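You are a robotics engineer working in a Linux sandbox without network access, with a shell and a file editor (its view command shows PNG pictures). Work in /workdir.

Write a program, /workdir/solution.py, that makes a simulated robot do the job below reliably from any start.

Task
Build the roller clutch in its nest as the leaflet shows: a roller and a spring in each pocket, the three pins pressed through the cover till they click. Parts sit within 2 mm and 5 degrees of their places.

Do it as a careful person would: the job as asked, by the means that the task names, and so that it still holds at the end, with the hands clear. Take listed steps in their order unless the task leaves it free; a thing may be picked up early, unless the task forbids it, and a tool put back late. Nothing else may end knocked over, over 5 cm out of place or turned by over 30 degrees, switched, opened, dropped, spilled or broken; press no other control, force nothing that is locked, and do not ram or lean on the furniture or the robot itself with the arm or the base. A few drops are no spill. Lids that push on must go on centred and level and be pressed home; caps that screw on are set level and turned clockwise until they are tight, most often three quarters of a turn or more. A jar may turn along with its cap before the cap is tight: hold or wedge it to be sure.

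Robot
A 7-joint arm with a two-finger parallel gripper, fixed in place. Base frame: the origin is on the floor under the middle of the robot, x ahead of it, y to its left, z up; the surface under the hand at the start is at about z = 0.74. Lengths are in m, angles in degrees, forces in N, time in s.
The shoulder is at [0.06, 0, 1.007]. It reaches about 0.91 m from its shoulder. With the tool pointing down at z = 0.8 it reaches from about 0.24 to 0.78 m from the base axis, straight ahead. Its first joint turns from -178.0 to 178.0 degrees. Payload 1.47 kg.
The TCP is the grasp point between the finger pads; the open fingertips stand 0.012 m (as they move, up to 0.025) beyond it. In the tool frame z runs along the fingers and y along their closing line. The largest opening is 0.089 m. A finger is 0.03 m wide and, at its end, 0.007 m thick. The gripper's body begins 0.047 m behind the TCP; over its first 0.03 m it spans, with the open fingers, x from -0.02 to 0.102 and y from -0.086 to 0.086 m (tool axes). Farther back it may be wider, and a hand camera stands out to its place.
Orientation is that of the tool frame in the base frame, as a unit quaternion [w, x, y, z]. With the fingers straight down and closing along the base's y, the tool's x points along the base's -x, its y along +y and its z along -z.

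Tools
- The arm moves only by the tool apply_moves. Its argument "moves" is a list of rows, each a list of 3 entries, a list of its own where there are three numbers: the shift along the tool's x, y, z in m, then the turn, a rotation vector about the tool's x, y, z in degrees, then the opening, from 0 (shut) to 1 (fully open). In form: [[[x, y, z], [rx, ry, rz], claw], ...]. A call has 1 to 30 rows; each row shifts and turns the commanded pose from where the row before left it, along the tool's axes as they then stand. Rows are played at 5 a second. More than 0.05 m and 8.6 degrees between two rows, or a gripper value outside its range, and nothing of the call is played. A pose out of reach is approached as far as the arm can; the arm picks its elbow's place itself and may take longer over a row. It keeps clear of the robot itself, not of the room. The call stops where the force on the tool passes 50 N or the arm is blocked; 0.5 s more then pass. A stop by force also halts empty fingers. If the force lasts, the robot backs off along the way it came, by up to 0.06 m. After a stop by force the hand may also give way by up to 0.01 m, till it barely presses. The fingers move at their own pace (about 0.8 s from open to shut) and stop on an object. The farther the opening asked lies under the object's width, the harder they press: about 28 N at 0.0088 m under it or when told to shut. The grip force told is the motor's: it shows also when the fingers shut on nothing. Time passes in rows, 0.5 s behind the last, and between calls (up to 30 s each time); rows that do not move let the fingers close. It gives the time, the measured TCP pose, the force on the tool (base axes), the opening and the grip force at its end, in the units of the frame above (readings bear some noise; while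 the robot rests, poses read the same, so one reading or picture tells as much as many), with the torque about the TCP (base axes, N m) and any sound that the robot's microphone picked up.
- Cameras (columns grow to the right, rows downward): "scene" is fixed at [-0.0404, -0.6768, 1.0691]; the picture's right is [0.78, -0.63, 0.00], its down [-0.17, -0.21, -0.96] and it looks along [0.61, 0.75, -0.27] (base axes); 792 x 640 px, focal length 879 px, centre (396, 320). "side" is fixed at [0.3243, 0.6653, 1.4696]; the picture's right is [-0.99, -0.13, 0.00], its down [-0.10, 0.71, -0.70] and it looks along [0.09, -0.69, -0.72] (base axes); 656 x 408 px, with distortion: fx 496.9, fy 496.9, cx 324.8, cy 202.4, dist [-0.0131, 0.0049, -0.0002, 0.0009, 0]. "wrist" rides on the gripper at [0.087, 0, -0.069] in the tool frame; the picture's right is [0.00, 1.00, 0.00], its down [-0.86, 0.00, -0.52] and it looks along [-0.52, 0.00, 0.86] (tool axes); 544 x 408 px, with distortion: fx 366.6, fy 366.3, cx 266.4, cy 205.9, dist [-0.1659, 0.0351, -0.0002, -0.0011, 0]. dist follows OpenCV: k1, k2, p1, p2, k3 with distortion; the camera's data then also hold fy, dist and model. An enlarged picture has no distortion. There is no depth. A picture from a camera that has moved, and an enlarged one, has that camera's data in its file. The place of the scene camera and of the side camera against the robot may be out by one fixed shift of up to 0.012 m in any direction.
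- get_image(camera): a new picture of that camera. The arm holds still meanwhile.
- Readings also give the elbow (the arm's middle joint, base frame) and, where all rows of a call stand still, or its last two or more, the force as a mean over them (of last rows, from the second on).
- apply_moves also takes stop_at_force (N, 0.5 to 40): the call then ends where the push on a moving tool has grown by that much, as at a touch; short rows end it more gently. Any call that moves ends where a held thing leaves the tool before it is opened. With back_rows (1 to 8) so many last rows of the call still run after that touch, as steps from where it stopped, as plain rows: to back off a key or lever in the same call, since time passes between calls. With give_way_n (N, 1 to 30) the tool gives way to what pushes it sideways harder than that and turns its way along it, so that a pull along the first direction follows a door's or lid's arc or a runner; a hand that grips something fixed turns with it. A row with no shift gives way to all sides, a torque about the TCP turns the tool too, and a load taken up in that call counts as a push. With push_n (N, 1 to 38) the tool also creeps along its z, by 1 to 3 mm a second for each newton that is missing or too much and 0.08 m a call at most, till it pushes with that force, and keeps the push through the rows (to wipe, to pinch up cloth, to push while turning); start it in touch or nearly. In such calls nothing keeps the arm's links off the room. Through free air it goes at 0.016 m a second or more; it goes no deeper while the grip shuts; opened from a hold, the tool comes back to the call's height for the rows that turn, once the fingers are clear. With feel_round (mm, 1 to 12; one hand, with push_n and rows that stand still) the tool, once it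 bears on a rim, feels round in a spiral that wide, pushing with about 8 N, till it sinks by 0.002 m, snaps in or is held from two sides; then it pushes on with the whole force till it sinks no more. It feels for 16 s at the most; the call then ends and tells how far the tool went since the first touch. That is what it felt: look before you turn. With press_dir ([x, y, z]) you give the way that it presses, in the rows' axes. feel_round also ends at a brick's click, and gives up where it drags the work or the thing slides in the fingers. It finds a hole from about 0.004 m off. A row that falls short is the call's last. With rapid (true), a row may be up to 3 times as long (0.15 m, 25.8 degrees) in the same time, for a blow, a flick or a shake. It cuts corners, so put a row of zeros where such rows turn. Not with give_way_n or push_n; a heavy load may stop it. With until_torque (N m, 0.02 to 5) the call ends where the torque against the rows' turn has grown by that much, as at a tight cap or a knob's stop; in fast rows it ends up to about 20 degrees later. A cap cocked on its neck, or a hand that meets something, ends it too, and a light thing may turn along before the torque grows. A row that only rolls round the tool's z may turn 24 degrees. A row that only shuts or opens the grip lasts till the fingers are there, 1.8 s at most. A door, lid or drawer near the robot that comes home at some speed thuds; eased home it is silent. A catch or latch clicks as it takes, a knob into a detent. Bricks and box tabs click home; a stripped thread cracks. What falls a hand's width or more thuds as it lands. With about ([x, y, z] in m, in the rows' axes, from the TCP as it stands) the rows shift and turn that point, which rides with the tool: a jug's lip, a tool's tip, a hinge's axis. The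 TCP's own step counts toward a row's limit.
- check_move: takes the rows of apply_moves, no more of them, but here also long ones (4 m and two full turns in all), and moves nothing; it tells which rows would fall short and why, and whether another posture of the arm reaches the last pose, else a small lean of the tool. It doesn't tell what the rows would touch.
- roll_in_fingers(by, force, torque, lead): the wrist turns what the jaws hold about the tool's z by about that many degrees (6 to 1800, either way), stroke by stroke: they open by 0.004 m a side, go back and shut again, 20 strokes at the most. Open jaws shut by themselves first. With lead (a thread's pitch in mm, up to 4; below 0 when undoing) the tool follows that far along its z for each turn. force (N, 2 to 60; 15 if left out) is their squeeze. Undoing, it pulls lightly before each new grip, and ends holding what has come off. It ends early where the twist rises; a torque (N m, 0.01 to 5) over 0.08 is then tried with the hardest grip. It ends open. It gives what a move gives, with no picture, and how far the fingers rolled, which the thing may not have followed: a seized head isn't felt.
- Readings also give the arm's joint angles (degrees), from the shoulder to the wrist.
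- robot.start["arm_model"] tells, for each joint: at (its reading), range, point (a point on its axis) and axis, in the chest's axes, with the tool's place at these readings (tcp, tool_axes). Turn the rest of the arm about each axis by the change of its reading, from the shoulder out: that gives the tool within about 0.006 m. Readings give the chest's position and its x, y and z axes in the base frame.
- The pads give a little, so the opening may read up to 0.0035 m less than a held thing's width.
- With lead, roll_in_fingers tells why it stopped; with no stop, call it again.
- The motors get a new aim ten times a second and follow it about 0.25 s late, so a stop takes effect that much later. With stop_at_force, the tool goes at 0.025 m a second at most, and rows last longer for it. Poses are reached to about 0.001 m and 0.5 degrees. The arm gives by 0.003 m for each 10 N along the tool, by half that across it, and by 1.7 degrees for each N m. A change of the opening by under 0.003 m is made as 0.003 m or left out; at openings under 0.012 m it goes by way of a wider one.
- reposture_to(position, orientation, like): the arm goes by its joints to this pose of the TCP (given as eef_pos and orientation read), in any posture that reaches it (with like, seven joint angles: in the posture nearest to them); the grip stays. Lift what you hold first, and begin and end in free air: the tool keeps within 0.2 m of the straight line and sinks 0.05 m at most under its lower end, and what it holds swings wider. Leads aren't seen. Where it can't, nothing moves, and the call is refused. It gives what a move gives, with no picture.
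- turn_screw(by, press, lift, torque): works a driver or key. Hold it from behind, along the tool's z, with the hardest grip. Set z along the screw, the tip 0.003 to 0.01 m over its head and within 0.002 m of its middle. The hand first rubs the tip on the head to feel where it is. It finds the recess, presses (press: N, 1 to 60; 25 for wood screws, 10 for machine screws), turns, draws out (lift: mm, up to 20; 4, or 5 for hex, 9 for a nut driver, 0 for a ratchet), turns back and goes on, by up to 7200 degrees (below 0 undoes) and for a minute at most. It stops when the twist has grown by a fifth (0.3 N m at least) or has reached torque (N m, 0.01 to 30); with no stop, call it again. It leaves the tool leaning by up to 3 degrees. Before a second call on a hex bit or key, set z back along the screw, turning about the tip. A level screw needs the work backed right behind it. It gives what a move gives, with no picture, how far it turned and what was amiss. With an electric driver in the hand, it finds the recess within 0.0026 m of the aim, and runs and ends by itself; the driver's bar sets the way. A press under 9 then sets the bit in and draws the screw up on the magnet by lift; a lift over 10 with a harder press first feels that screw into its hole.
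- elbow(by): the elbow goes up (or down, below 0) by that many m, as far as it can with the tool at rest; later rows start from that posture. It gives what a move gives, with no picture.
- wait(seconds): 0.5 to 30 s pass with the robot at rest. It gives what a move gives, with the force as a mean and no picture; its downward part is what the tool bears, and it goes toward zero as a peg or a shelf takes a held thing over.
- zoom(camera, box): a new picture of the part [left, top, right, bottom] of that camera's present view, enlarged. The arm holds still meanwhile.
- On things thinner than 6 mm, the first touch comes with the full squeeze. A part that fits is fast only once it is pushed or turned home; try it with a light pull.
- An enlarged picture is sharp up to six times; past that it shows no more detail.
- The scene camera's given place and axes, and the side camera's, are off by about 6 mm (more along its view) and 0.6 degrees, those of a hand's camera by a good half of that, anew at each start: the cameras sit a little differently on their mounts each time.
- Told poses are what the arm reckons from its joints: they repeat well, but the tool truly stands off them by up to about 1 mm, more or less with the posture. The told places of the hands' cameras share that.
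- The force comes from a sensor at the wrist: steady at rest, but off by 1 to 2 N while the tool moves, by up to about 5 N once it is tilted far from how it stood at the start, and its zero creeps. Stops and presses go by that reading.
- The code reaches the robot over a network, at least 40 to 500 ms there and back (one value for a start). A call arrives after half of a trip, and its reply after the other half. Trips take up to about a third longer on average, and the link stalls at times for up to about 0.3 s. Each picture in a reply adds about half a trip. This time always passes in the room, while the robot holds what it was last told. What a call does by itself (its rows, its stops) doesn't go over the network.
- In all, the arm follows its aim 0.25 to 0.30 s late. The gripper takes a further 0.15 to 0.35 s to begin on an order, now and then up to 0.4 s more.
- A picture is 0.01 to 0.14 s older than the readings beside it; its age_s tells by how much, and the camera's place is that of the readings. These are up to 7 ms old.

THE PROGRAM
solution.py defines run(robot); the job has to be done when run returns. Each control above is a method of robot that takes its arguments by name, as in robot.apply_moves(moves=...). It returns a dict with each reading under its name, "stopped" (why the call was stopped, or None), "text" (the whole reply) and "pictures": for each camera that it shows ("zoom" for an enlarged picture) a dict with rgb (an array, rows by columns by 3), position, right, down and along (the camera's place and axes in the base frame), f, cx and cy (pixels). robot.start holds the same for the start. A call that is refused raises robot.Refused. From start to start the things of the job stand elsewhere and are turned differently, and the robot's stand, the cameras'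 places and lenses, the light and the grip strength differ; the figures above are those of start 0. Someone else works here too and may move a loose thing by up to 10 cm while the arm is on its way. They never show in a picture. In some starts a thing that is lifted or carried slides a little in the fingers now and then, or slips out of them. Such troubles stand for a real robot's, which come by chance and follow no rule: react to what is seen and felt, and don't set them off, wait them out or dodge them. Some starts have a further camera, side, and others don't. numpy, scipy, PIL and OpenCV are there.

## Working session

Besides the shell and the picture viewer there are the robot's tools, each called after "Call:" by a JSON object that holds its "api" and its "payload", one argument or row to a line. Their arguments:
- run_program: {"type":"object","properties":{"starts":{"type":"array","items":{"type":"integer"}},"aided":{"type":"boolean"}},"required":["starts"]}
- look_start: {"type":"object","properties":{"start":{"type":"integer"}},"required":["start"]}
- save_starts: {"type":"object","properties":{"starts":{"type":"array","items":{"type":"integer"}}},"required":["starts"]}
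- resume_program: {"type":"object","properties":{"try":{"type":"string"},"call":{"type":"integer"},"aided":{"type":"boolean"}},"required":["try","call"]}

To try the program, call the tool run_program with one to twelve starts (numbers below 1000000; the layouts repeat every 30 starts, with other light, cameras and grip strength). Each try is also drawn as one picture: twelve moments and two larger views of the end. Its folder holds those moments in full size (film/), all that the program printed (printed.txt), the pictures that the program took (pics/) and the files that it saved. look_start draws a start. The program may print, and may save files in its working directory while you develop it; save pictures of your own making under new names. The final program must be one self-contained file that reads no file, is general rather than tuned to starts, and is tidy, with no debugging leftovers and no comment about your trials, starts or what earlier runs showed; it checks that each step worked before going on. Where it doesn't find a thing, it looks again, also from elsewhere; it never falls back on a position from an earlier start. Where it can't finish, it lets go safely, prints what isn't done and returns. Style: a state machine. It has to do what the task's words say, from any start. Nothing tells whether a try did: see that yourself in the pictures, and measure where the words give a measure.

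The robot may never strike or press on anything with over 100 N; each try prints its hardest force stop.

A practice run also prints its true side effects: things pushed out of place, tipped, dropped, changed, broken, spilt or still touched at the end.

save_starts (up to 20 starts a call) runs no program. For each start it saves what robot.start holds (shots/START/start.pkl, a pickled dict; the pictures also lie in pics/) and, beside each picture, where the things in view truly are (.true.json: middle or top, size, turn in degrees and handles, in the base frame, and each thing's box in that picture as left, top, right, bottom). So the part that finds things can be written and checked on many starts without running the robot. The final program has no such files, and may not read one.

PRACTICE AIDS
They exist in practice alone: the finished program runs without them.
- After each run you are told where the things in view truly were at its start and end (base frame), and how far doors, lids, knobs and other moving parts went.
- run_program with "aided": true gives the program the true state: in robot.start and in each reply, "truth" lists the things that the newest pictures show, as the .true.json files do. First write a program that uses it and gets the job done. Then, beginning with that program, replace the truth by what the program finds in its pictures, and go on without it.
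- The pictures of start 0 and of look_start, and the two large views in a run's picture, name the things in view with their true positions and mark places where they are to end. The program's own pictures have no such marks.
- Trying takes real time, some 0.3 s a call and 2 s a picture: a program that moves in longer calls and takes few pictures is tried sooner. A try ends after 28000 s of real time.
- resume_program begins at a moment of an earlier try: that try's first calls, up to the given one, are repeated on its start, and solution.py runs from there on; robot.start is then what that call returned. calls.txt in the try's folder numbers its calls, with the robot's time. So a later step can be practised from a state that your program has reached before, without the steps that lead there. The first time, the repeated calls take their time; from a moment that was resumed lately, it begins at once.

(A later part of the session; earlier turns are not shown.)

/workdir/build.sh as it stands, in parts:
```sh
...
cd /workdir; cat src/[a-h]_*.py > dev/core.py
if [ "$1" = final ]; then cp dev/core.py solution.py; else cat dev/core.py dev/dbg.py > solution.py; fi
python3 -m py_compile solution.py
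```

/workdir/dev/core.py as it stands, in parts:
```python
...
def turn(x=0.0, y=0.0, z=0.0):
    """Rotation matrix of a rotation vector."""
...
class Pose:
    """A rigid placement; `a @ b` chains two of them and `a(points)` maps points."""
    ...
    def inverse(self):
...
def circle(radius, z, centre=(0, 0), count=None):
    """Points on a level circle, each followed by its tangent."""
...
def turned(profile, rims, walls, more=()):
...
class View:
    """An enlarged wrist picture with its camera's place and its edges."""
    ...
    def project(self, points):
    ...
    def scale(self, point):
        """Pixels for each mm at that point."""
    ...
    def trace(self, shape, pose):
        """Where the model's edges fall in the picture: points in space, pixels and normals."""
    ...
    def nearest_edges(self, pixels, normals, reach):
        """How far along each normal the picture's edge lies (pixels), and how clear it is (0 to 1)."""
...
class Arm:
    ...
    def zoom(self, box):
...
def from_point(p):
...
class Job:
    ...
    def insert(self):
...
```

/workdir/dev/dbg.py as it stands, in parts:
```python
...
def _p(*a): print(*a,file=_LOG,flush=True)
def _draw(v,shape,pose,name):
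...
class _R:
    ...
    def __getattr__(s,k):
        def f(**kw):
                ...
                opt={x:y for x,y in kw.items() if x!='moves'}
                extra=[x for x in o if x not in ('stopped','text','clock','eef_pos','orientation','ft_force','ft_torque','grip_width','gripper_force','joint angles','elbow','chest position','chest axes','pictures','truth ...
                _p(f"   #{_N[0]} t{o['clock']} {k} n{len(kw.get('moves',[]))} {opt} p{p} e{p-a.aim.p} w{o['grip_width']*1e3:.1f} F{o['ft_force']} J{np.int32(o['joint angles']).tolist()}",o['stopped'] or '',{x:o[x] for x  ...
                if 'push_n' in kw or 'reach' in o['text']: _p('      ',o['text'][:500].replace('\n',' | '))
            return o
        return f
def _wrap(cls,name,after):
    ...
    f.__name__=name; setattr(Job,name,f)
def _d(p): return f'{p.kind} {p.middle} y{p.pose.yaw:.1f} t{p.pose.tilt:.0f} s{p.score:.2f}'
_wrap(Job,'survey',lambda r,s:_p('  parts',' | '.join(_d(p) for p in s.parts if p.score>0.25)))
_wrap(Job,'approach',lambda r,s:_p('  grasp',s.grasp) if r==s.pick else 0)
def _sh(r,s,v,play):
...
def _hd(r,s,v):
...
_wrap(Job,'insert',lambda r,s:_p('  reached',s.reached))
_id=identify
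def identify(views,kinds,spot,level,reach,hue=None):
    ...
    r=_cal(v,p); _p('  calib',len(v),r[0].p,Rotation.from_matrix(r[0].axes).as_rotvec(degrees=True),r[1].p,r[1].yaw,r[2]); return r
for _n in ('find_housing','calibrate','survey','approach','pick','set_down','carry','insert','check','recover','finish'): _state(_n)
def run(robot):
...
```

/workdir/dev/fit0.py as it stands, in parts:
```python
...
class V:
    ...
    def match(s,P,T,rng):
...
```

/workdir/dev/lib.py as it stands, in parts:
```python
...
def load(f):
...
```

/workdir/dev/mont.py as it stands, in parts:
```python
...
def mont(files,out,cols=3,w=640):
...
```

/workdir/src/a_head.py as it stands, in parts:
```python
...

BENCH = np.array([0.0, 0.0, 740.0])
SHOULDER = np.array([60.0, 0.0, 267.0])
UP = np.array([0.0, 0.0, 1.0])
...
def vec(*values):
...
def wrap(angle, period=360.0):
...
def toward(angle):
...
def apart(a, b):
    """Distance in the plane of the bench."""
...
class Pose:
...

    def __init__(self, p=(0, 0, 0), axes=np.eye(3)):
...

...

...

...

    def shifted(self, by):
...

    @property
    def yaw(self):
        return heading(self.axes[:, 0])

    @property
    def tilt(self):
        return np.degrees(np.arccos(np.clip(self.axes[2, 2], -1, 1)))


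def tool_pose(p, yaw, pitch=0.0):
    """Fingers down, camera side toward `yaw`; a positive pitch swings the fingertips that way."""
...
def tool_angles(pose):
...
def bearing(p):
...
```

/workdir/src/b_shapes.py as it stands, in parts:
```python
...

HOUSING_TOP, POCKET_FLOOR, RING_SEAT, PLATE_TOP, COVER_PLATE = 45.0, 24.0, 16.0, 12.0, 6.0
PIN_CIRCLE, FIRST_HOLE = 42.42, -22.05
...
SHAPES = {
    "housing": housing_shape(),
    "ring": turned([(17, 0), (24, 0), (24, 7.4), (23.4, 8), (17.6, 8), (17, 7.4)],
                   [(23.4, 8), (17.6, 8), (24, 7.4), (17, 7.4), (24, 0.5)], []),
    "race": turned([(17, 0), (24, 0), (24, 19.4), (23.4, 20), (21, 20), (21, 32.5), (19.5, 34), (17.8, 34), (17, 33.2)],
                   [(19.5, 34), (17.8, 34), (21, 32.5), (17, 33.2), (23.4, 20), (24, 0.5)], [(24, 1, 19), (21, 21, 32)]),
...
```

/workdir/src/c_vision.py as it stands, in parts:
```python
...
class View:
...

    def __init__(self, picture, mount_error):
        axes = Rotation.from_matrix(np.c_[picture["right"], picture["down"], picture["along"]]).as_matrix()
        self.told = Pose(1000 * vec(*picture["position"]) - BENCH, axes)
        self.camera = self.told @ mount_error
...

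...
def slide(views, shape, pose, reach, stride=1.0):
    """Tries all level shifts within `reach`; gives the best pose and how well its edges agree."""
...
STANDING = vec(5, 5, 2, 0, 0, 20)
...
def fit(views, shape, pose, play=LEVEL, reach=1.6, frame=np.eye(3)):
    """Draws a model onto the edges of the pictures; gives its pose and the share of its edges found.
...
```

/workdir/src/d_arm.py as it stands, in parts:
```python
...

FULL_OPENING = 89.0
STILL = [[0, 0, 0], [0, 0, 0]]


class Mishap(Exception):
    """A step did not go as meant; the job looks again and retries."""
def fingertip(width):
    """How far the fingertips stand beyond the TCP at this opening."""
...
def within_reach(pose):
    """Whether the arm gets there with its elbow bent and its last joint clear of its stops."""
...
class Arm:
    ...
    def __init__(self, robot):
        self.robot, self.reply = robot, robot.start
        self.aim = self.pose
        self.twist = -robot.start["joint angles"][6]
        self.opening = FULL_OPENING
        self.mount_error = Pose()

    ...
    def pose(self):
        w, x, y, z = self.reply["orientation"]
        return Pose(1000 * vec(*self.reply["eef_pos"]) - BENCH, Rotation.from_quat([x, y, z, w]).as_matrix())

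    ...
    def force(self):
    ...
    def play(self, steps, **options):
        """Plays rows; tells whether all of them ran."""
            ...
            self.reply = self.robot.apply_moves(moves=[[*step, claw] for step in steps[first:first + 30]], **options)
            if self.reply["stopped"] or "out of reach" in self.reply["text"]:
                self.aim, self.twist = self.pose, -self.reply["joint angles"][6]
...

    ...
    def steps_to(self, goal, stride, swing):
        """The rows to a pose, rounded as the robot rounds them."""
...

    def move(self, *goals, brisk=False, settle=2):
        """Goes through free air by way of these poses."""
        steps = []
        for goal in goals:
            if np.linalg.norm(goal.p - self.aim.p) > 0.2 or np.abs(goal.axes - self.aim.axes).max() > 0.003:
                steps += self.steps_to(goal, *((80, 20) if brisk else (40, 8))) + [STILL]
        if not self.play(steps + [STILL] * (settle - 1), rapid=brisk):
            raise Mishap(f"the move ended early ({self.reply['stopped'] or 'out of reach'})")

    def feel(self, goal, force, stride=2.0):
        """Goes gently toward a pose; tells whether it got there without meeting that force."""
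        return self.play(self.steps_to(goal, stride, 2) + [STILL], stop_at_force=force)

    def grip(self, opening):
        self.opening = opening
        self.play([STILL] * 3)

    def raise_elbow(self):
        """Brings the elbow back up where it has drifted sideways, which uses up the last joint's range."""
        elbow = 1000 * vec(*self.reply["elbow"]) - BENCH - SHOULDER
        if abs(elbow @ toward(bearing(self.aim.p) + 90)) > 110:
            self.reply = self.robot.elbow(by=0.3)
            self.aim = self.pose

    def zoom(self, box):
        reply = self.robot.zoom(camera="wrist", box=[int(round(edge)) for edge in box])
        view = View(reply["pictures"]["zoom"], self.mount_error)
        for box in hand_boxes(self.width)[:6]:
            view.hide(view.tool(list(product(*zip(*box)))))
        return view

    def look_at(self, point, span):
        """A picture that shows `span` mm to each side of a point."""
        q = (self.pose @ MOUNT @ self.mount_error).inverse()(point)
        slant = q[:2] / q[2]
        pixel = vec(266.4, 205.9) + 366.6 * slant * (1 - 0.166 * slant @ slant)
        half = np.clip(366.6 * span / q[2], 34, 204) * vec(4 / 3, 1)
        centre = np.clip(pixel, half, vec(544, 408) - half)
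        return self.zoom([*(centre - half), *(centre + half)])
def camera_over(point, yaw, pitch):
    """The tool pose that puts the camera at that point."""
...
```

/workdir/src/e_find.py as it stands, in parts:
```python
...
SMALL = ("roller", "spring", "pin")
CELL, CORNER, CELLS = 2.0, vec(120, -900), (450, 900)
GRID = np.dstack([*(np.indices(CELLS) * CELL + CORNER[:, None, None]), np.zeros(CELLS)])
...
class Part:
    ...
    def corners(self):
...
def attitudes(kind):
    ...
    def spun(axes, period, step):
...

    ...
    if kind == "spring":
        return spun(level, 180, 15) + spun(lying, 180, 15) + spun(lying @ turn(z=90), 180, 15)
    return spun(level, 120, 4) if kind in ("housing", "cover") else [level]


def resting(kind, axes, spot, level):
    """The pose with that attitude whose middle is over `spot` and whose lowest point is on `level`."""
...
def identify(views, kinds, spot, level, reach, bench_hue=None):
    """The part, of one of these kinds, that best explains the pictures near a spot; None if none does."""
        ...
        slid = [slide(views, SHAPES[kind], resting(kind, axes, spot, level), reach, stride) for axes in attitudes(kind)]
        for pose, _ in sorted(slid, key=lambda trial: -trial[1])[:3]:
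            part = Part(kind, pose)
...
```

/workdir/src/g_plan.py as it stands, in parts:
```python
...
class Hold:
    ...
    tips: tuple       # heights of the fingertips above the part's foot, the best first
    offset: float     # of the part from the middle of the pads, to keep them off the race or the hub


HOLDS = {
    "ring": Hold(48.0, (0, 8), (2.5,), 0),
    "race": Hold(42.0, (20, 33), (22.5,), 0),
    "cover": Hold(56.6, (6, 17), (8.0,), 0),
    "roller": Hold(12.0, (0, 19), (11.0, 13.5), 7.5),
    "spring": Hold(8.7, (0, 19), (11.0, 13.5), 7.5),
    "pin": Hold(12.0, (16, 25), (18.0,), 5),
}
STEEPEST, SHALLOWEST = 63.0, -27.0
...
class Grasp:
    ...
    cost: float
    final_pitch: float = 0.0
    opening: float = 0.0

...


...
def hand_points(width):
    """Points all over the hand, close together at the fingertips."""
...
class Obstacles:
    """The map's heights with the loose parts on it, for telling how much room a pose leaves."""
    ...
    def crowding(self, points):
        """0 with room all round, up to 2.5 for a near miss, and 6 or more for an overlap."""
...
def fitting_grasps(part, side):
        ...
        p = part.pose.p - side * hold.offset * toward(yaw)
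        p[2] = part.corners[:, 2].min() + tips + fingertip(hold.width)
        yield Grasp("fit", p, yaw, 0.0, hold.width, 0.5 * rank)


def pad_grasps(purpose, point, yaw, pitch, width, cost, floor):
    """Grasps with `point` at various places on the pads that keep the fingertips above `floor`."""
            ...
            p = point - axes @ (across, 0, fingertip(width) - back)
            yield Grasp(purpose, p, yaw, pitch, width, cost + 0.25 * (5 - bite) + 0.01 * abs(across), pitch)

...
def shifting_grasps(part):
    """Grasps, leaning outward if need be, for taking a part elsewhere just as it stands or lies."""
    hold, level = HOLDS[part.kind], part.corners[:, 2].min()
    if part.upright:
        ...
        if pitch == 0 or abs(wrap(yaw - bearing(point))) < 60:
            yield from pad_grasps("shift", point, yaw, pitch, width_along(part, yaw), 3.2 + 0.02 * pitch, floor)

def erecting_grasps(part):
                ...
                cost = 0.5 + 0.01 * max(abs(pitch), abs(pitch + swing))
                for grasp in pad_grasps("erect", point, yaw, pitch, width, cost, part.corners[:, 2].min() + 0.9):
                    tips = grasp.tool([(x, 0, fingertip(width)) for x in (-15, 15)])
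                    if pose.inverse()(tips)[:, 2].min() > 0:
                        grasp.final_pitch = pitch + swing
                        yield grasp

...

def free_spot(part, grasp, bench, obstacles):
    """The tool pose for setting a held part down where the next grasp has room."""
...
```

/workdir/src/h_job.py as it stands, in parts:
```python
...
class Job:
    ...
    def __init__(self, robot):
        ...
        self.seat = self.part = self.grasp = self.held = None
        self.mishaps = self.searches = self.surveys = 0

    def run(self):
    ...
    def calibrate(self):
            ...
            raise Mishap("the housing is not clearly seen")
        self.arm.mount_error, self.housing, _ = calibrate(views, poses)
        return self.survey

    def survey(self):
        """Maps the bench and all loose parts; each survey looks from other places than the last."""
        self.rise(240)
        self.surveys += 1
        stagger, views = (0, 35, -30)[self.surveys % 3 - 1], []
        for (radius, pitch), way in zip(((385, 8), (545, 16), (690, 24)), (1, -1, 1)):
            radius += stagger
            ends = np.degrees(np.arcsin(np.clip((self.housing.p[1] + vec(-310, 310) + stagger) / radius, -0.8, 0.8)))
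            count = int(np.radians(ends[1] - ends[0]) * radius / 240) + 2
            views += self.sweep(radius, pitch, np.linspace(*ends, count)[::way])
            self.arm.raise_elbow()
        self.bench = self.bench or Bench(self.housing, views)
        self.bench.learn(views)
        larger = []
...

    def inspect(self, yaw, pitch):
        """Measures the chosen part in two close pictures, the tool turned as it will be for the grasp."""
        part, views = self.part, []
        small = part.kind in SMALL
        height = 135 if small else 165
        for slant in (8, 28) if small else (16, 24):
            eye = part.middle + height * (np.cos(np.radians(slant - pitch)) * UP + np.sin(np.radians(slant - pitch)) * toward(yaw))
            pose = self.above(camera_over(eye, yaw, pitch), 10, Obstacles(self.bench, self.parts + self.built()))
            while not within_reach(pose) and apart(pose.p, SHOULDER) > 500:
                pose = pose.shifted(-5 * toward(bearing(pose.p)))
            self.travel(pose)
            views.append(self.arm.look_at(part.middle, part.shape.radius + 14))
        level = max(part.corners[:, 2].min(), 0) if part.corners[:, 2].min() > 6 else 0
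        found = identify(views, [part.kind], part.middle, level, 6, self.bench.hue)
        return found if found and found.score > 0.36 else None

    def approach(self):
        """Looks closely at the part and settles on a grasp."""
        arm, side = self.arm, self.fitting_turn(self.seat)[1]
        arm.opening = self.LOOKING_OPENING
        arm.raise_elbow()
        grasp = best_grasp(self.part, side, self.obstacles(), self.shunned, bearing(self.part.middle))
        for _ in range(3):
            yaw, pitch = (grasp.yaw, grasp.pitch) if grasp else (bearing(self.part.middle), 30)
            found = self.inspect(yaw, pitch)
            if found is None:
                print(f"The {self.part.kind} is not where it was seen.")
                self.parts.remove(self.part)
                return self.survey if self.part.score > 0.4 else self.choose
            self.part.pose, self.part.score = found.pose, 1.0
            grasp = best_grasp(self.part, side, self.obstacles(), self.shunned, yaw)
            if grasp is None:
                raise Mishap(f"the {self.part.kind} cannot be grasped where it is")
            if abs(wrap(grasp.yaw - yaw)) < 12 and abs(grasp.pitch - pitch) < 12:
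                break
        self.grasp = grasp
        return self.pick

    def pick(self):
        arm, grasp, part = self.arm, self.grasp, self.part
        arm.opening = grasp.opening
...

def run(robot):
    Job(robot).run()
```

Call:
{"api": "run_program", "payload": {
  "starts": [0,30]
}}

```text
start 0: the program ran to its end; ended at 182 s after 127 calls; force stops 0; side effects: none; picture: runs/011_start0/film.png
truly, at the start (base frame, m): clutch roller middle [0.317, 0.222, 0.749], turned -149.0 degrees; accordion spring middle [0.376, 0.159, 0.749], turned 69.0 degrees; clutch roller middle [0.413, -0.085, 0.749], turned -8.0 degrees; accordion spring middle [0.438, 0.256, 0.749], turned 114.0 degrees; clutch roller middle [0.704, -0.021, 0.749], turned -51.0 degrees; accordion spring middle [0.446, 0.115, 0.749], turned -172.0 degrees; clutch roller middle [0.433, 0.01, 0.749], turned 178.0 degrees; accordion spring middle [0.373, 0.315, 0.749], turned -97.0 degrees; clutch roller middle [0.417, -0.019, 0.749], turned -21.0 degrees; accordion spring middle [0.395, 0.021, 0.749], turned -19.0 degrees; clutch roller middle [0.697, 0.079, 0.749], turned 12.0 degrees; accordion spring middle [0.661, -0.02, 0.745], turned -173.0 degrees; bronze thrust ring middle [0.715, 0.169, 0.744], turned -180.0 degrees; inner race middle [0.394, 0.075, 0.757], turned 84.0 degrees; clutch cover middle [0.355, -0.223, 0.748], turned -12.0 degrees; locking pin middle [0.502, -0.225, 0.752], turned 108.0 degrees
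truly, at the end (base frame, m): clutch roller middle [0.317, 0.222, 0.749], turned -149.0 degrees; accordion spring middle [0.376, 0.159, 0.749], turned 69.0 degrees; clutch roller middle [0.413, -0.085, 0.749], turned -8.0 degrees; accordion spring middle [0.438, 0.256, 0.749], turned 114.0 degrees; clutch roller middle [0.704, -0.021, 0.749], turned -51.0 degrees; accordion spring middle [0.446, 0.115, 0.749], turned -172.0 degrees; clutch roller middle [0.433, 0.01, 0.749], turned 178.0 degrees; accordion spring middle [0.373, 0.315, 0.749], turned -97.0 degrees; clutch roller middle [0.417, -0.019, 0.749], turned -21.0 degrees; accordion spring middle [0.395, 0.021, 0.749], turned -19.0 degrees; clutch roller middle [0.697, 0.079, 0.749], turned 12.0 degrees; accordion spring middle [0.661, -0.02, 0.745], turned -173.0 degrees; bronze thrust ring middle [0.715, 0.169, 0.744], turned -180.0 degrees; inner race middle [0.394, 0.075, 0.757], turned 84.0 degrees; clutch cover middle [0.355, -0.223, 0.748], turned -12.0 degrees; locking pin middle [0.502, -0.225, 0.752], turned 108.0 degrees
housing [568.41  18.95  -0.69] 89.94001758259745 [ 1.37 -1.52 -0.27]
bench 13.7 [(0.3, 0.2, -0.2), (-0.5, 0.2, -0.2), (-1.3, -0.2, 2.8), (-2.1, -0.2, 5.6), (-2.9, -0.2, 5.6), (-3.7, -0.2, 8.2)]
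bench 13.7 [(1.0, 0.8, -0.1), (0.2, 0.9, 0.0), (-0.6, 0.0, 0.4), (-1.4, 0.0, 2.4), (-2.2, 0.0, 4.6), (-3.0, 0.0, 6.7)]
bench48 47.7 [(1.0, 1.0, 0.1), (0.2, 0.1, 0.2), (-0.6, 0.1, 0.2), (-1.4, 0.0, 2.8), (-2.2, 0.0, 5.1), (-3.0, 0.0, 7.1)]
housing 0.0 [(44.5, 44.7, 0.1), (43.7, 44.0, 0.2), (43.0, 44.0, 3.6), (42.2, 43.8, 5.0), (41.4, 43.8, 4.9), (40.6, 43.8, 7.3)]
housing 71.2 [(43.8, 44.1, 0.2), (43.0, 43.9, 2.3), (42.2, 43.9, 2.6), (41.5, 43.9, 5.2), (39.9, 43.8, 3.1), (40.0, 43.7, 6.9)]
plate 2.5 [(13.0, 13.5, 0.0), (12.2, 12.4, -0.1), (11.4, 12.0, 1.7), (10.6, 12.0, 1.8), (9.8, 12.0, 5.5), (9.0, 12.0, 8.1)]
race 29.6 [(35.0, 35.5, 0.0), (34.2, 34.5, 0.1), (33.4, 33.4, 0.2), (32.6, 33.4, 0.0), (31.8, 33.3, 3.2), (31.0, 33.3, 6.8)]
cover 42.0 [(17.2, 17.3, 0.0), (16.4, 16.4, 0.4), (15.6, 16.4, 0.4), (14.8, 16.4, 2.9), (14.0, 16.4, 5.6), (13.2, 16.3, 8.3)]
bench 13.7 [(1.0, 1.4, 0.1), (0.2, 0.3, 0.1), (-0.6, -0.4, 0.6), (-1.4, -0.4, 0.5), (-2.2, -0.4, 3.5), (-3.0, -0.4, 7.3)]

start 30: the program crashed; ended at 22 s after 19 calls; force stops 0; side effects: none; picture: runs/011_start30/film.png
truly, at the start (base frame, m): clutch roller middle [0.317, 0.222, 0.749], turned -149.0 degrees; accordion spring middle [0.376, 0.159, 0.749], turned 69.0 degrees; clutch roller middle [0.413, -0.085, 0.749], turned -8.0 degrees; accordion spring middle [0.437, 0.256, 0.749], turned 114.0 degrees; clutch roller middle [0.704, -0.021, 0.749], turned -51.0 degrees; accordion spring middle [0.446, 0.115, 0.749], turned -172.0 degrees; clutch roller middle [0.433, 0.01, 0.749], turned 178.0 degrees; accordion spring middle [0.372, 0.315, 0.749], turned -97.0 degrees; clutch roller middle [0.417, -0.019, 0.749], turned -21.0 degrees; accordion spring middle [0.395, 0.021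, 0.749], turned -19.0 degrees; clutch roller middle [0.697, 0.079, 0.749], turned 12.0 degrees; accordion spring middle [0.661, -0.02, 0.745], turned -173.0 degrees; bronze thrust ring middle [0.715, 0.17, 0.744], turned -180.0 degrees; inner race middle [0.394, 0.075, 0.757], turned 84.0 degrees; clutch cover middle [0.355, -0.223, 0.748], turned -12.0 degrees; locking pin middle [0.502, -0.225, 0.752], turned 108.0 degrees
truly, at the end (base frame, m): clutch roller middle [0.317, 0.222, 0.749], turned -149.0 degrees; accordion spring middle [0.376, 0.159, 0.749], turned 69.0 degrees; clutch roller middle [0.413, -0.085, 0.749], turned -8.0 degrees; accordion spring middle [0.437, 0.256, 0.749], turned 114.0 degrees; clutch roller middle [0.704, -0.021, 0.749], turned -51.0 degrees; accordion spring middle [0.446, 0.115, 0.749], turned -172.0 degrees; clutch roller middle [0.433, 0.01, 0.749], turned 178.0 degrees; accordion spring middle [0.372, 0.315, 0.749], turned -97.0 degrees; clutch roller middle [0.417, -0.019, 0.749], turned -21.0 degrees; accordion spring middle [0.395, 0.021, 0.749], turned -19.0 degrees; clutch roller middle [0.697, 0.079, 0.749], turned 12.0 degrees; accordion spring middle [0.661, -0.02, 0.745], turned -173.0 degrees; bronze thrust ring middle [0.715, 0.17, 0.744], turned -180.0 degrees; inner race middle [0.394, 0.075, 0.757], turned 84.0 degrees; clutch cover middle [0.355, -0.223, 0.748], turned -12.0 degrees; locking pin middle [0.502, -0.225, 0.752], turned 108.0 degrees
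Traceback (most recent call last):
  File "solution.py", line 1274, in run
    j=Job(robot); j.find_housing(); j.calibrate(); a=j.arm
                                    ~~~~~~~~~~~^^
  File "solution.py", line 1083, in calibrate
    view = self.look_down(bearing(self.housing.p) + twist, pitch, height)
  File "solution.py", line 1039, in look_down
    self.arm.move(pose, brisk=True)
    ~~~~~~~~~~~~~^^^^^^^^^^^^^^^^^^
  File "solution.py", line 455, in move
    raise Mishap(f"the move ended early ({self.reply['stopped'] or 'out of reach'})")
<run_path>.Mishap: the move ended early (out of reach)
```

```bash
cd /workdir && cat > dev/t9.py <<'E'
import sys,re,os; sys.path.insert(0,'dev')
from core import *; from lib import *; from mont import mont
run='runs/010_start0'
err=Pose((1.48,-1.48,-0.35),turn(0.02,-0.28,-0.19))
def V(n): return View(load(f'{run}/pics/{n:03d}_zoom.png'),err)
calls=[l.split() for l in open(run+'/calls.txt')]
zs=sorted(int(os.path.basename(f)[:3]) for f in glob.glob(run+'/pics/*zoom.png'))
m=dict(zip([int(c[0]) for c in calls if c[3]=='zoom'],zs))
L=[l for l in open(run+'/log.txt') if not l.startswith('   #')]
ims=[]
for i,l in enumerate(L):
    g=re.match(r'  inspect (roller) \[(.*?)\] y(\S+) t0 ',l)
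    if g and L[i+2].startswith('pick'):
        n=int(re.search(r'#(\d+)',L[i+2]).group(1)); p=Pose(np.array(g.group(2).split(),float)-(0,0,9.5))
        vs=[V(m[n-2]),V(m[n])]; out=[]
        for r,z in ((5.0,19),(6,18),(6,1)):
            sh=turned([(0,0),(5,0),(6,1),(6,18),(5,19),(0,19)],[],[],[circle(r,z,count=120)])
            C=[]
            for v in vs:
                pts,px,nr=v.trace(sh,p); sc=v.scale(p.p); off,cl=v.nearest_edges(px,nr,0.4*sc)
                C.append((p.inverse()(pts),px+nr*off[:,None],nr,cl/sc))
            def res(x):
                return np.concatenate([((v.project(p(loc*(x[3]/r,x[3]/r,1))+x[:3])-px)*nr).sum(1)*w for v,(loc,px,nr,w) in zip(vs,C)])
            s=least_squares(res,[0,0,0,r],loss='soft_l1',f_scale=0.05); out.append(f'r{s.x[3]:.2f} z{s.x[2]+p.p[2]+z:.2f} d{s.x[:2]}')
        print(out)
        for v in vs: c=np.int32(v.project(p((0,0,10)))); ims.append(v.rgb[c[1]-130:c[1]+130,c[0]-100:c[0]+100,::-1].copy())
mont(ims,'pics/a.png',6,260)
E
rm -f pics/a.png; python3 dev/t9.py; tail -5 runs/011_start30/calls.txt; python3 - <<'E'
import json,glob
for s in range(30):
    T=[t for f in glob.glob(f'/workdir/shots/{s}/pics/*.true.json') for t in json.load(open(f))['things']]
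    print(sorted({tuple(t['foot_top_z']) for t in T if 'roller' in t['name']}),end=' ')
E
```

```text
['r5.15 z21.06 d[-0.07 -0.04]', 'r5.99 z20.32 d[ 0.05 -0.07]', 'r6.05 z3.01 d[0.03 0.01]']
['r5.14 z20.48 d[ 0. -0.]', 'r5.99 z19.41 d[-0.01  0.02]', 'r6.01 z2.13 d[-0.02  0.01]']
['r5.20 z20.21 d[-0.04 -0.01]', 'r6.03 z19.27 d[0.   0.02]', 'r6.07 z1.77 d[-0.07  0.06]']
['r5.18 z19.93 d[0.01 0.07]', 'r6.02 z18.91 d[-0.05  0.04]', 'r6.05 z1.65 d[0.1  0.01]']
['r5.15 z20.58 d[ 0.   -0.01]', 'r6.00 z19.60 d[ 0.01 -0.05]', 'r6.02 z2.30 d[0.   0.04]']
['r5.15 z20.76 d[ 0.03 -0.02]', 'r6.01 z19.84 d[ 0.01 -0.01]', 'r6.01 z2.42 d[0.02 0.05]']
15 17.6 s apply_moves
16 17.8 s zoom
17 19.8 s apply_moves
18 20.0 s zoom
19 22.1 s apply_moves
[(0.74, 0.759)] [(0.739, 0.753), (0.74, 0.759)] [(0.74, 0.759)] [(0.74, 0.759)] [(0.74, 0.759)] [(0.74, 0.759)] [(0.74, 0.759)] [(0.739, 0.753), (0.74, 0.759)] [(0.74, 0.759)] [(0.74, 0.759)] [(0.74, 0.759)] [(0.74, 0.759)] [(0.74, 0.759)] [(0.739, 0.753), (0.74, 0.759)] [(0.74, 0.759)] [(0.74, 0.759)] [(0.74, 0.759)] [(0.74, 0.759)] [(0.74, 0.759)] [(0.74, 0.759)] [(0.74, 0.759)] [(0.74, 0.759)] [(0.74, 0.759)] [(0.74, 0.759)] [(0.74, 0.759)] [(0.74, 0.759)] [(0.74, 0.759)] [(0.74, 0.759)] [(0.74, 0.759)] [(0.74, 0.759)] 
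```

View /workdir/pics/a.png

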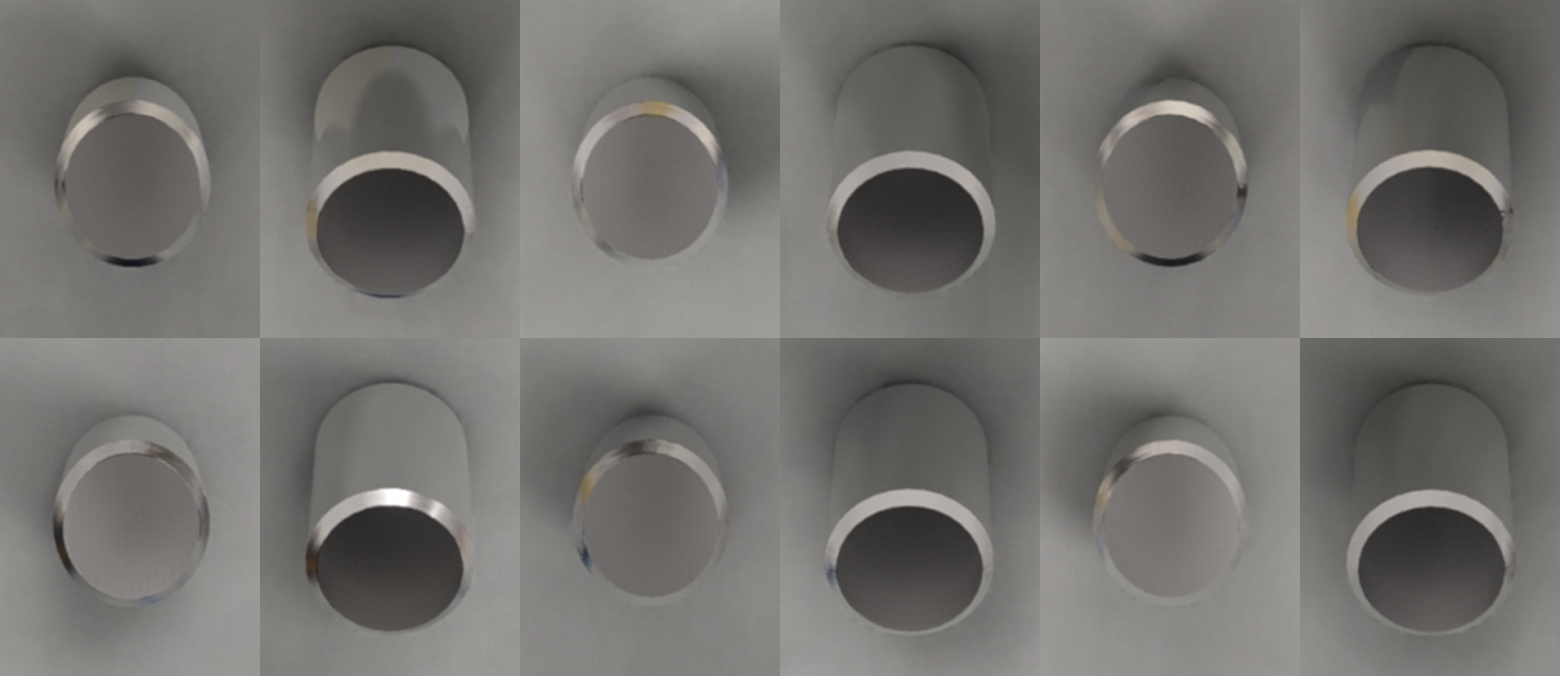

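```bash
cd /workdir && cp -r src src_v1 && python3 - <<'E'
import re
def sub(f,a,b,n=1):
    s=open(f).read(); assert a in s,(f,a); open(f,'w').write(s.replace(a,b) if n==0 else s.replace(a,b,n))
sub('src/b_shapes.py','= 45.0, 24.0, 16.0','= 44.0, 24.0, 16.0')
sub('src/a_head.py','BENCH = np.array([0.0, 0.0, 740.0])\n','ROUGH_BENCH = np.array([0.0, 0.0, 740.0])\n')
sub('src/c_vision.py','def __init__(self, picture, mount_error):','def __init__(self, picture, mount_error, origin=ROUGH_BENCH):')
sub('src/c_vision.py','- BENCH, axes)','- origin, axes)')
sub('src/d_arm.py','''        self.robot, self.reply = robot, robot.start
''','''        self.robot, self.reply = robot, robot.start
        self.origin = ROUGH_BENCH
        self.clicks = 0
''')
sub('src/d_arm.py','["eef_pos"]) - BENCH','["eef_pos"]) - self.origin')
sub('src/d_arm.py','["elbow"]) - BENCH','["elbow"]) - self.origin')
sub('src/d_arm.py','self.mount_error)\n        for box','self.mount_error, self.origin)\n        for box')
sub('src/d_arm.py','''            if self.reply["stopped"] or''','''            self.clicks += "click" in self.reply["text"]
            if self.reply["stopped"] or''')
s=open('src/d_arm.py').read()
a=s.index('    def move(self'); b=s.index('    def zoom(self')
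s=s[:a]+'''    def move(self, *goals, brisk=False, settle=2):
        """Goes through free air by way of these poses."""
        steps = []
        for goal in goals:
            if np.linalg.norm(goal.p - self.aim.p) > 0.2 or np.abs(goal.axes - self.aim.axes).max() > 0.003:
                steps += self.steps_to(goal, *((80, 20) if brisk else (40, 8))) + [STILL]
        if self.play(steps + [STILL] * (settle - 1), rapid=brisk):
            return
        if self.reply["stopped"]:
            raise Mishap(f"the move ended early ({self.reply['stopped']})")
        if np.linalg.norm(goals[-1].p - self.aim.p) > 4 or np.abs(goals[-1].axes - self.aim.axes).max() > 0.05:
            raise Mishap("the arm fell short")

    def feel(self, goal, force, stride=2.0):
        """Goes gently toward a pose; tells whether it got there without meeting that force."""
        arrived = self.play(self.steps_to(goal, stride, 2) + [STILL], stop_at_force=force)
        if not arrived and self.opening == 0 and self.width < 3 <= self.held_width:
            raise Mishap("the part slipped out of the fingers")
        return arrived

    def touch(self, pose, force):
        """Presses the fingertips down from where they are to `pose`; gives the height at which they bear."""
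        self.feel(pose.shifted(-(1.5 + force / STIFFNESS) * UP), force, 1.0)
        return self.pose.p[2] - fingertip(self.width)

    def grip(self, opening):
        self.opening = opening
        self.play([STILL] * 3)
        self.held_width = self.width

    def raise_elbow(self):
        """Brings the elbow back up where it has drifted sideways, which uses up the last joint's range."""
        elbow = 1000 * vec(*self.reply["elbow"]) - self.origin - SHOULDER
        if abs(elbow @ toward(bearing(self.aim.p) + 90)) > 110:
            self.reply = self.robot.elbow(by=0.3)
            self.aim = self.pose

'''+s[b:]
s=s.replace("FULL_OPENING = 89.0\n","FULL_OPENING = 89.0\nSTIFFNESS = 3.0     # N for each mm that the tool is held back from its aim\n")
s=s.replace("        self.clicks = 0\n","        self.clicks = self.held_width = 0\n")
open('src/d_arm.py','w').write(s)

sub('src/e_find.py','''        return spun(level, 180, 15) + spun(lying, 180, 15) + spun(lying @ turn(z=90), 180, 15)''',
'''        return [*spun(level, 180, 15), *spun(MIRROR, 180, 15), *spun(lying, 360, 15), *spun(lying @ turn(z=90), 360, 15)]''')
sub('src/e_find.py','''CELL, CORNER''','''MIRROR = np.diag([1.0, -1.0, 1.0])      # a spring that stands on its other end looks like its mirror image
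CELL, CORNER''')
sub('src/e_find.py','''        for pose, _ in sorted(slid, key=lambda trial: -trial[1])[:3]:''','''        for pose, _ in sorted(slid, key=lambda trial: -trial[1])[:5 if kind == "spring" else 3]:''')

s=open('src/g_plan.py').read()
s=s.replace('''    offset: float     # of the part from the middle of the pads, to keep them off the race or the hub
''','''    offset: float     # of the part from the middle of the pads, to keep them off the race or the hub
    pressing: tuple   # opening of the fingers and their force for pressing it home
''')
s=s.replace('(2.5,), 0)','(2.5,), 0, (14, 4))').replace('(22.5,), 0)','(22.5,), 0, (30, 4))').replace('(8.0,), 0)','(8.0,), 0, (42, 6))').replace('13.5), 7.5)','13.5), 7.5, (0, 4))').replace('(18.0,), 5)','(18.0,), 5, (0, 30))')
s=s.replace("p[2] = part.corners[:, 2].min() + tips","p[2] = part.level + tips")
s=s.replace("hold, level = HOLDS[part.kind], part.corners[:, 2].min()","hold, level = HOLDS[part.kind], part.level")
s=s.replace("part.corners[:, 2].min() + 0.9","part.level + 0.9")
s=s.replace('''            yield from pad_grasps("shift", point, yaw, pitch, width_along(part, yaw), 3.2 + 0.02 * pitch, floor)''',
'''            backward = part.kind != "roller" and toward(yaw) @ part.pose.axes[:, 2] > 0.5
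            yield from pad_grasps("shift", point, yaw, pitch, width_along(part, yaw), 3.2 + 0.02 * pitch + backward, floor)''')
s=s.replace("    final_pitch: float = 0.0\n","").replace(", cost + 0.25 * (5 - bite) + 0.01 * abs(across), pitch)",", cost + 0.25 * (5 - bite) + 0.01 * abs(across))").replace("                        grasp.final_pitch = pitch + swing\n","")
a=s.index('def free_spot')
s=s[:a]+'''def free_spot(part, held, pitch, bench, obstacles):
    """The tool pose, at that pitch, for setting a held part down where the next grasp has room."""
    room = ndimage.distance_transform_edt(obstacles.heights[0] == 0) * CELL - part.shape.radius
    radius = from_point(SHOULDER)
    usable = (room > 30) & (radius > 340) & (radius < 620) & (np.abs(GRID[..., 1] - bench.housing.p[1]) < 400)
    cost = np.where(usable & (GRID[..., 0] > 300), from_point(part.middle) - 4 * np.minimum(room, 60), np.inf)[::8, ::8]
    spots = GRID[::8, ::8].reshape(-1, 3)[np.argsort(cost, axis=None)[:np.isfinite(cost).sum()]]
    second_best = None
    for spot, twist in product(spots, (0, -30, 30, -60, 60, -90, 90, -120, 120)):
        axes = tool_pose(spot, bearing(spot) + twist, pitch).axes @ held.axes
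        placed = Part(part.kind, resting(part.kind, axes, spot, 0))
        tool = placed.pose @ held.inverse()
        if not (within_reach(tool) and within_reach(tool.shifted(90 * UP))):
            continue
        if obstacles.crowding(tool(hand_points(round(HOLDS[part.kind].width) + 16)) + 3 * UP) > 0:
            continue
        second_best = second_best or tool
        ahead = [next(erecting_grasps(placed), None)] if not placed.upright else []
        if placed.upright or any(abs(wrap(grasp.yaw - bearing(spot))) < 35 and within_reach(grasp.tool)
                                 and obstacles.crowding(grasp.tool(hand_points(22)) + UP) == 0
                                 for grasp in erecting_grasps(placed)):
            return tool
    if second_best is None:
        raise Mishap("there is no free spot on the bench")
    return second_best
'''
s=s.replace("        ahead = [next(erecting_grasps(placed), None)] if not placed.upright else []\n","")
open('src/g_plan.py','w').write(s)
sub('src/e_find.py','''    @property
    def upright(self):''','''    @property
    def level(self):
        """The height of its lowest point."""
        return self.corners[:, 2].min()

    @property
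    def upright(self):''')

s=open('src/h_job.py').read()
a=s.index('    def inspect(self'); b=s.index('def run(robot)')
s=s[:a]+'''    def inspect(self, yaw, pitch):
        """Measures the chosen part in two close pictures, the tool turned as it will be for the grasp."""
        part, views = self.part, []
        small = part.kind in SMALL
        height = 135 if small else 165
        for slant in (8, 28) if small else (16, 24):
            eye = part.middle + height * (np.cos(np.radians(slant - pitch)) * UP + np.sin(np.radians(slant - pitch)) * toward(yaw))
            pose = self.above(camera_over(eye, yaw, pitch), 10, Obstacles(self.bench, self.parts + self.built()))
            while not within_reach(pose) and apart(pose.p, SHOULDER) > 500:
                pose = pose.shifted(-5 * toward(bearing(pose.p)))
            self.travel(pose)
            views.append(self.arm.look_at(part.middle, part.shape.radius + 14))
        found = identify(views, [part.kind], part.middle, part.level if part.level > 6 else 0, 6, self.bench.hue)
        if not found or found.score < 0.36:
            return None
        self.seen_high = next((found.level - level for level in (0, PLATE_TOP) if abs(found.level - level) < 3.5), 0)
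        return found.pose.shifted(-self.seen_high * UP)

    def approach(self):
        """Looks closely at the part and settles on a grasp."""
        arm, side = self.arm, self.fitting_turn(self.seat)[1]
        arm.opening = self.LOOKING_OPENING
        arm.raise_elbow()
        grasp = best_grasp(self.part, side, self.obstacles(), self.shunned, bearing(self.part.middle))
        for _ in range(3):
            yaw, pitch = (grasp.yaw, np.clip(grasp.pitch, 0, 35)) if grasp else (bearing(self.part.middle), 30)
            pose = self.inspect(yaw, pitch)
            if pose is None:
                print(f"The {self.part.kind} is not where it was seen.")
                self.parts.remove(self.part)
                return self.survey if self.part.score > 0.4 else self.choose
            self.part.pose, self.part.score = pose, 1.0
            grasp = best_grasp(self.part, side, self.obstacles(), self.shunned, yaw)
            if grasp is None:
                raise Mishap(f"the {self.part.kind} cannot be grasped where it is")
            if abs(wrap(grasp.yaw - yaw)) < 12:
                break
        self.grasp = grasp
        return self.pick

    def pick(self):
        arm, grasp, part = self.arm, self.grasp, self.part
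        arm.opening = grasp.opening
        over = grasp.tool.shifted((part.corners[:, 2].max() + 4 - grasp.tool(hand_points(grasp.opening))[:, 2].min()) * UP)
        self.travel(over)
        if not arm.feel(grasp.tool.shifted(arm.lag * (1, 1, 0)), 4) and arm.pose.p[2] > grasp.p[2] + 1.5:
            self.shunned.append(grasp)
            raise Mishap(f"the fingers met something on their way down to the {part.kind}")
        arm.grip(0)
        if not grasp.width - 3.5 < arm.width < grasp.width + 2:
            raise Mishap(f"the fingers closed to {arm.width:.1f} mm, not on the {part.kind}")
        self.held = arm.pose.inverse() @ part.pose
        self.held.p[1] -= self.held(part.shape.middle)[1]
        return self.carry if grasp.purpose == "fit" else self.set_down

    def sight_held(self):
        """Measures the part in the fingers and takes note where it has slid or swung."""
        shape = self.part.shape
        view = self.arm.look_at((self.arm.pose @ self.held)(shape.middle), shape.radius + 12)
        tool = view.tool.shifted(self.seen_high * (self.grasp.tool.axes[2] @ view.tool.axes.T))
        middle = self.held(shape.middle)
        swung = [Pose(middle, turn(y=angle)) @ self.held.shifted(-middle) for angle in (0, -8, 8, -16, 16, -28, 28)]
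        slid = [slide([view], shape, tool @ held, 8, 0.8) for held in swung]
        pose = max(slid, key=lambda trial: trial[1] + 0.03 * (trial is slid[0]))[0]
        pose, score = fit([view], shape, pose, vec(4, 1, 4, 2, 15, 10), 1.2, tool.axes)
        return tool.inverse() @ pose, score, view, pose

    def note_held(self):
        seen, score = self.sight_held()[:2]
        if score < 0.3:
            return False
        change = seen @ self.held.inverse()
        if np.linalg.norm(seen.p - self.held.p) > 1.5 or change.tilt > 2.5:
            self.held = seen
        elif self.part.kind == "cover":
            self.held = Pose(self.held.p, turn(z=change.yaw) @ self.held.axes)
        return True

    def righting_pitch(self):
        """The tool's pitch at which the held part stands upright."""
        axis = self.held.axes[:, 2]
        return wrap(np.degrees(np.arctan2(axis[0], -axis[2])), 180 if self.part.kind in ("roller", "ring") else 360)

    def set_down(self):
        """Takes the held part to a free spot, and stands it up there if the grasp allows that."""
        arm, part = self.arm, self.part
        stays_lying = self.grasp.purpose == "shift" and not part.upright
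        for looked in (False, True):
            pitch = self.grasp.pitch if stays_lying else np.clip(self.righting_pitch(), SHALLOWEST - 8, STEEPEST + 4)
            goal = free_spot(part, self.held, pitch, self.bench, self.obstacles())
            if not looked:
                self.travel(goal.shifted(12 * UP))
                self.note_held()
        arm.move(goal.shifted(5 * UP))
        arm.feel(goal.shifted(-2 * UP), 2.0, 1.0)
        part.pose = arm.pose @ self.held
        self.let_go(25)
        return self.approach

    def let_go(self, lift):
        self.arm.grip(max(self.arm.width + 7, 16))
        self.held = None
        self.arm.move(self.arm.aim.shifted(lift * UP), settle=1)

    def tool_at(self, foot):
        """The tool pose that has the held part upright over its seat with its foot at that height."""
        tool = tool_pose((0, 0, 0), self.fitting_turn(self.seat, self.held)[0], self.righting_pitch())
        return tool.shifted((*self.housing(self.seat.pose.p)[:2], foot) - (tool @ self.held).p)

    def locate_housing(self, view):
        pose, score = self.sight_housing(view, STANDING)
        if score < 0.3:
            raise Mishap("the housing is not clearly seen")
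        self.housing = Pose(pose.p * (1, 1, 0), turn(z=pose.yaw))

    def carry(self):
        """Brings the part over its seat, and measures the housing and the part in the fingers there."""
        arm, seat = self.arm, self.seat
        if seat.kind not in SMALL:
            self.locate_housing(self.look_down(self.fitting_turn(seat, self.held)[0], 0, 190))
        self.travel(self.tool_at(seat.rim + 12))
        if seat.kind in SMALL:
            self.locate_housing(arm.look_at(self.housing((0, 0, HOUSING_TOP)), 52))
        before = self.held
        if not self.note_held() or abs(self.righting_pitch()) > 8 or abs(self.held.p[0] - before.p[0]) > 4:
            print(f"The {seat.kind} sits badly in the fingers.")
            return self.set_down
        return self.insert

    def insert(self):
        """Lowers the part into its seat as far as the fingers can follow, trying round about where it catches."""
        arm, seat = self.arm, self.seat
        floor = HOUSING_TOP + COVER_PLATE * (seat.kind in ("pin", "cover"))
        tips = self.tool_at(0)(hand_points(round(arm.width)))[:, 2].min()
        foot = max(seat.pose.p[2] - 1.0, floor + 0.6 - tips)
        enough = max(foot + 2.5, seat.rim - 4)
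        for offset in [0 * UP] + [1.1 * toward(angle) for angle in (0, 180, 60, 240, 120, 300)]:
            arm.move(self.tool_at(seat.rim + 3).shifted(offset))
            arm.feel(self.tool_at(foot).shifted(offset + arm.lag * (1, 1, 0)), 7, 1.5)
            self.reached = (arm.pose @ self.held).p[2]
            if self.reached < enough:
                self.let_go(seat.rim + self.part.shape.height + 3 - self.reached - tips)
                self.parts.remove(self.part)
                return self.press
        raise Mishap(f"the {seat.kind} does not go into its place")

    def press(self):
        """Presses the part home with the fingertips, and feels whether its top is where it should be."""
        arm, seat, hold = self.arm, self.seat, HOLDS[self.seat.kind]
        arm.opening, force = hold.pressing
        arm.grip(arm.opening)
        top = seat.pose.p[2] + SHAPES[seat.kind].height
        top = max(top, HOUSING_TOP) if seat.kind in SMALL else top
        spot = self.housing(seat.pose.p + hold.offset * toward(seat.outward))
        goal = tool_pose((*spot[:2], top + fingertip(arm.width)), self.fitting_turn(seat)[0])
        arm.move(Pose((*spot[:2], arm.aim.p[2]), goal.axes), settle=1)
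        arm.feel(goal.shifted(4 * UP), force, 3.0)
        self.proud = arm.touch(goal, force) - top
        arm.move(goal.shifted(30 * UP), settle=1)
        return self.check

    def check(self):
        self.seat.filled = True
        self.arm.opening = self.LOOKING_OPENING
        straight = bearing(self.housing.p)
        view = self.look_down(straight + np.clip(wrap(tool_angles(self.arm.aim)[0] - straight), -70, 70), 19)
        self.locate_housing(view)
        self.searches = 0
        return self.choose

    def recover(self):
        """Sets down what is still held, gets clear and looks at everything afresh."""
        arm = self.arm
        if self.held and arm.width > self.grasp.width - 4 and self.mishaps <= self.MOST_MISHAPS:
            arm.move(arm.aim.shifted(30 * UP))
            return self.set_down
        self.held = None
        arm.grip(arm.width + 8)
        self.rise(240)
        arm.opening = self.LOOKING_OPENING
        arm.raise_elbow()
        if self.mishaps > self.MOST_MISHAPS:
            return None
        return self.survey if self.bench else self.find_housing

    def finish(self):
        self.rise(220)
        return None


'''+s[b:]
s=s.replace('''        self.arm.mount_error, self.housing, _ = calibrate(views, poses)
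        return self.survey
''','''        self.arm.mount_error, self.housing, _ = calibrate(views, poses)
        return self.gauge

    def gauge(self):
        """Touches the top of the housing, and from then on counts heights from the bench under it."""
        arm, top = self.arm, self.housing((0, 0, HOUSING_TOP))
        arm.opening = 66
        goal = tool_pose(top + fingertip(arm.opening) * UP, bearing(top))
        arm.move(goal.shifted(40 * UP), goal.shifted(5 * UP))
        level = arm.touch(goal.shifted(-2 * UP), 3) - HOUSING_TOP
        arm.move(goal.shifted(60 * UP), settle=1)
        arm.opening = self.LOOKING_OPENING
        arm.origin = arm.origin + level * UP
        arm.aim, self.housing.p[2] = arm.aim.shifted(-level * UP), 0
        return self.survey
''')
s=s.replace('''            self.arm.move(pose, brisk=True)
        return self.arm.look_at(top, 58)''','''            self.arm.raise_elbow()
            self.arm.move(pose, brisk=True)
        return self.arm.look_at(top, 58)''')
s=s.replace("        self.mishaps = self.searches = self.surveys = 0\n","        self.mishaps = self.searches = self.surveys = self.seen_high = 0\n")
open('src/h_job.py','w').write(s)

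s=open('dev/dbg.py').read()
s=s.replace("-BENCH","-a.origin").replace("'pictures','truth')","'pictures','truth','mean force',\"joints allow a turn about the tool's z of\") and not x.startswith('stopped in')")
s=s.replace("o['stopped'] or ''","(o['stopped'] or '')[:90]")
s=s.replace("                if 'push_n' in kw or 'reach' in o['text']: _p('      ',o['text'][:500].replace('\\n',' | '))\n","                if extra and k!='elbow': _p('  NOTE',_N[0],{x:o[x] for x in extra})\n")
s=s.replace(",{x:o[x] for x in extra} or '')",")")
a=s.index('def _hd'); b=s.index("_id=identify")
s=s[:a]+'''def _hd(r,s):
    h=r[0]; e=s.held
    _p(f'  held exp{e.p} dfoot{h.p-e.p} dmid{h(s.part.shape.middle)-e(s.part.shape.middle)} rot{Rotation.from_matrix(h.axes@e.axes.T).as_rotvec(degrees=True)} s{r[1]:.2f}'); _draw(r[2],s.part.shape,r[3],'held')
_wrap(Job,'sight_held',_hd)
_wrap(Job,'insert',lambda r,s:_p(f'  reached {s.reached:.1f}'))
_wrap(Job,'press',lambda r,s:_p(f'  proud {s.proud:.1f} clicks {s.arm.clicks}'))
_wrap(Job,'gauge',lambda r,s:_p(f'  origin {s.arm.origin}'))
'''+s[b:]
s=s.replace("'insert','check'","'insert','press','check'")
s=s.replace("_p('  grasp',s.grasp)","_p(f'  grasp {s.grasp.purpose} {s.grasp.p} tw{wrap(s.grasp.yaw-bearing(s.grasp.p)):.0f} pitch{s.grasp.pitch} c{s.grasp.cost:.2f} o{s.grasp.opening}')")
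s=s.replace("t{p.pose.tilt:.0f} s","t{p.pose.tilt:.0f}{\"m\" if np.linalg.det(p.pose.axes)<0 else \"\"} s")
open('dev/dbg.py','w').write(s)
E
grep -n 'BENCH' src/*.py dev/dbg.py; ./build.sh
```

```text
src/a_head.py:16:ROUGH_BENCH = np.array([0.0, 0.0, 740.0])
src/c_vision.py:14:    def __init__(self, picture, mount_error, origin=ROUGH_BENCH):
src/d_arm.py:42:        self.origin = ROUGH_BENCH
```

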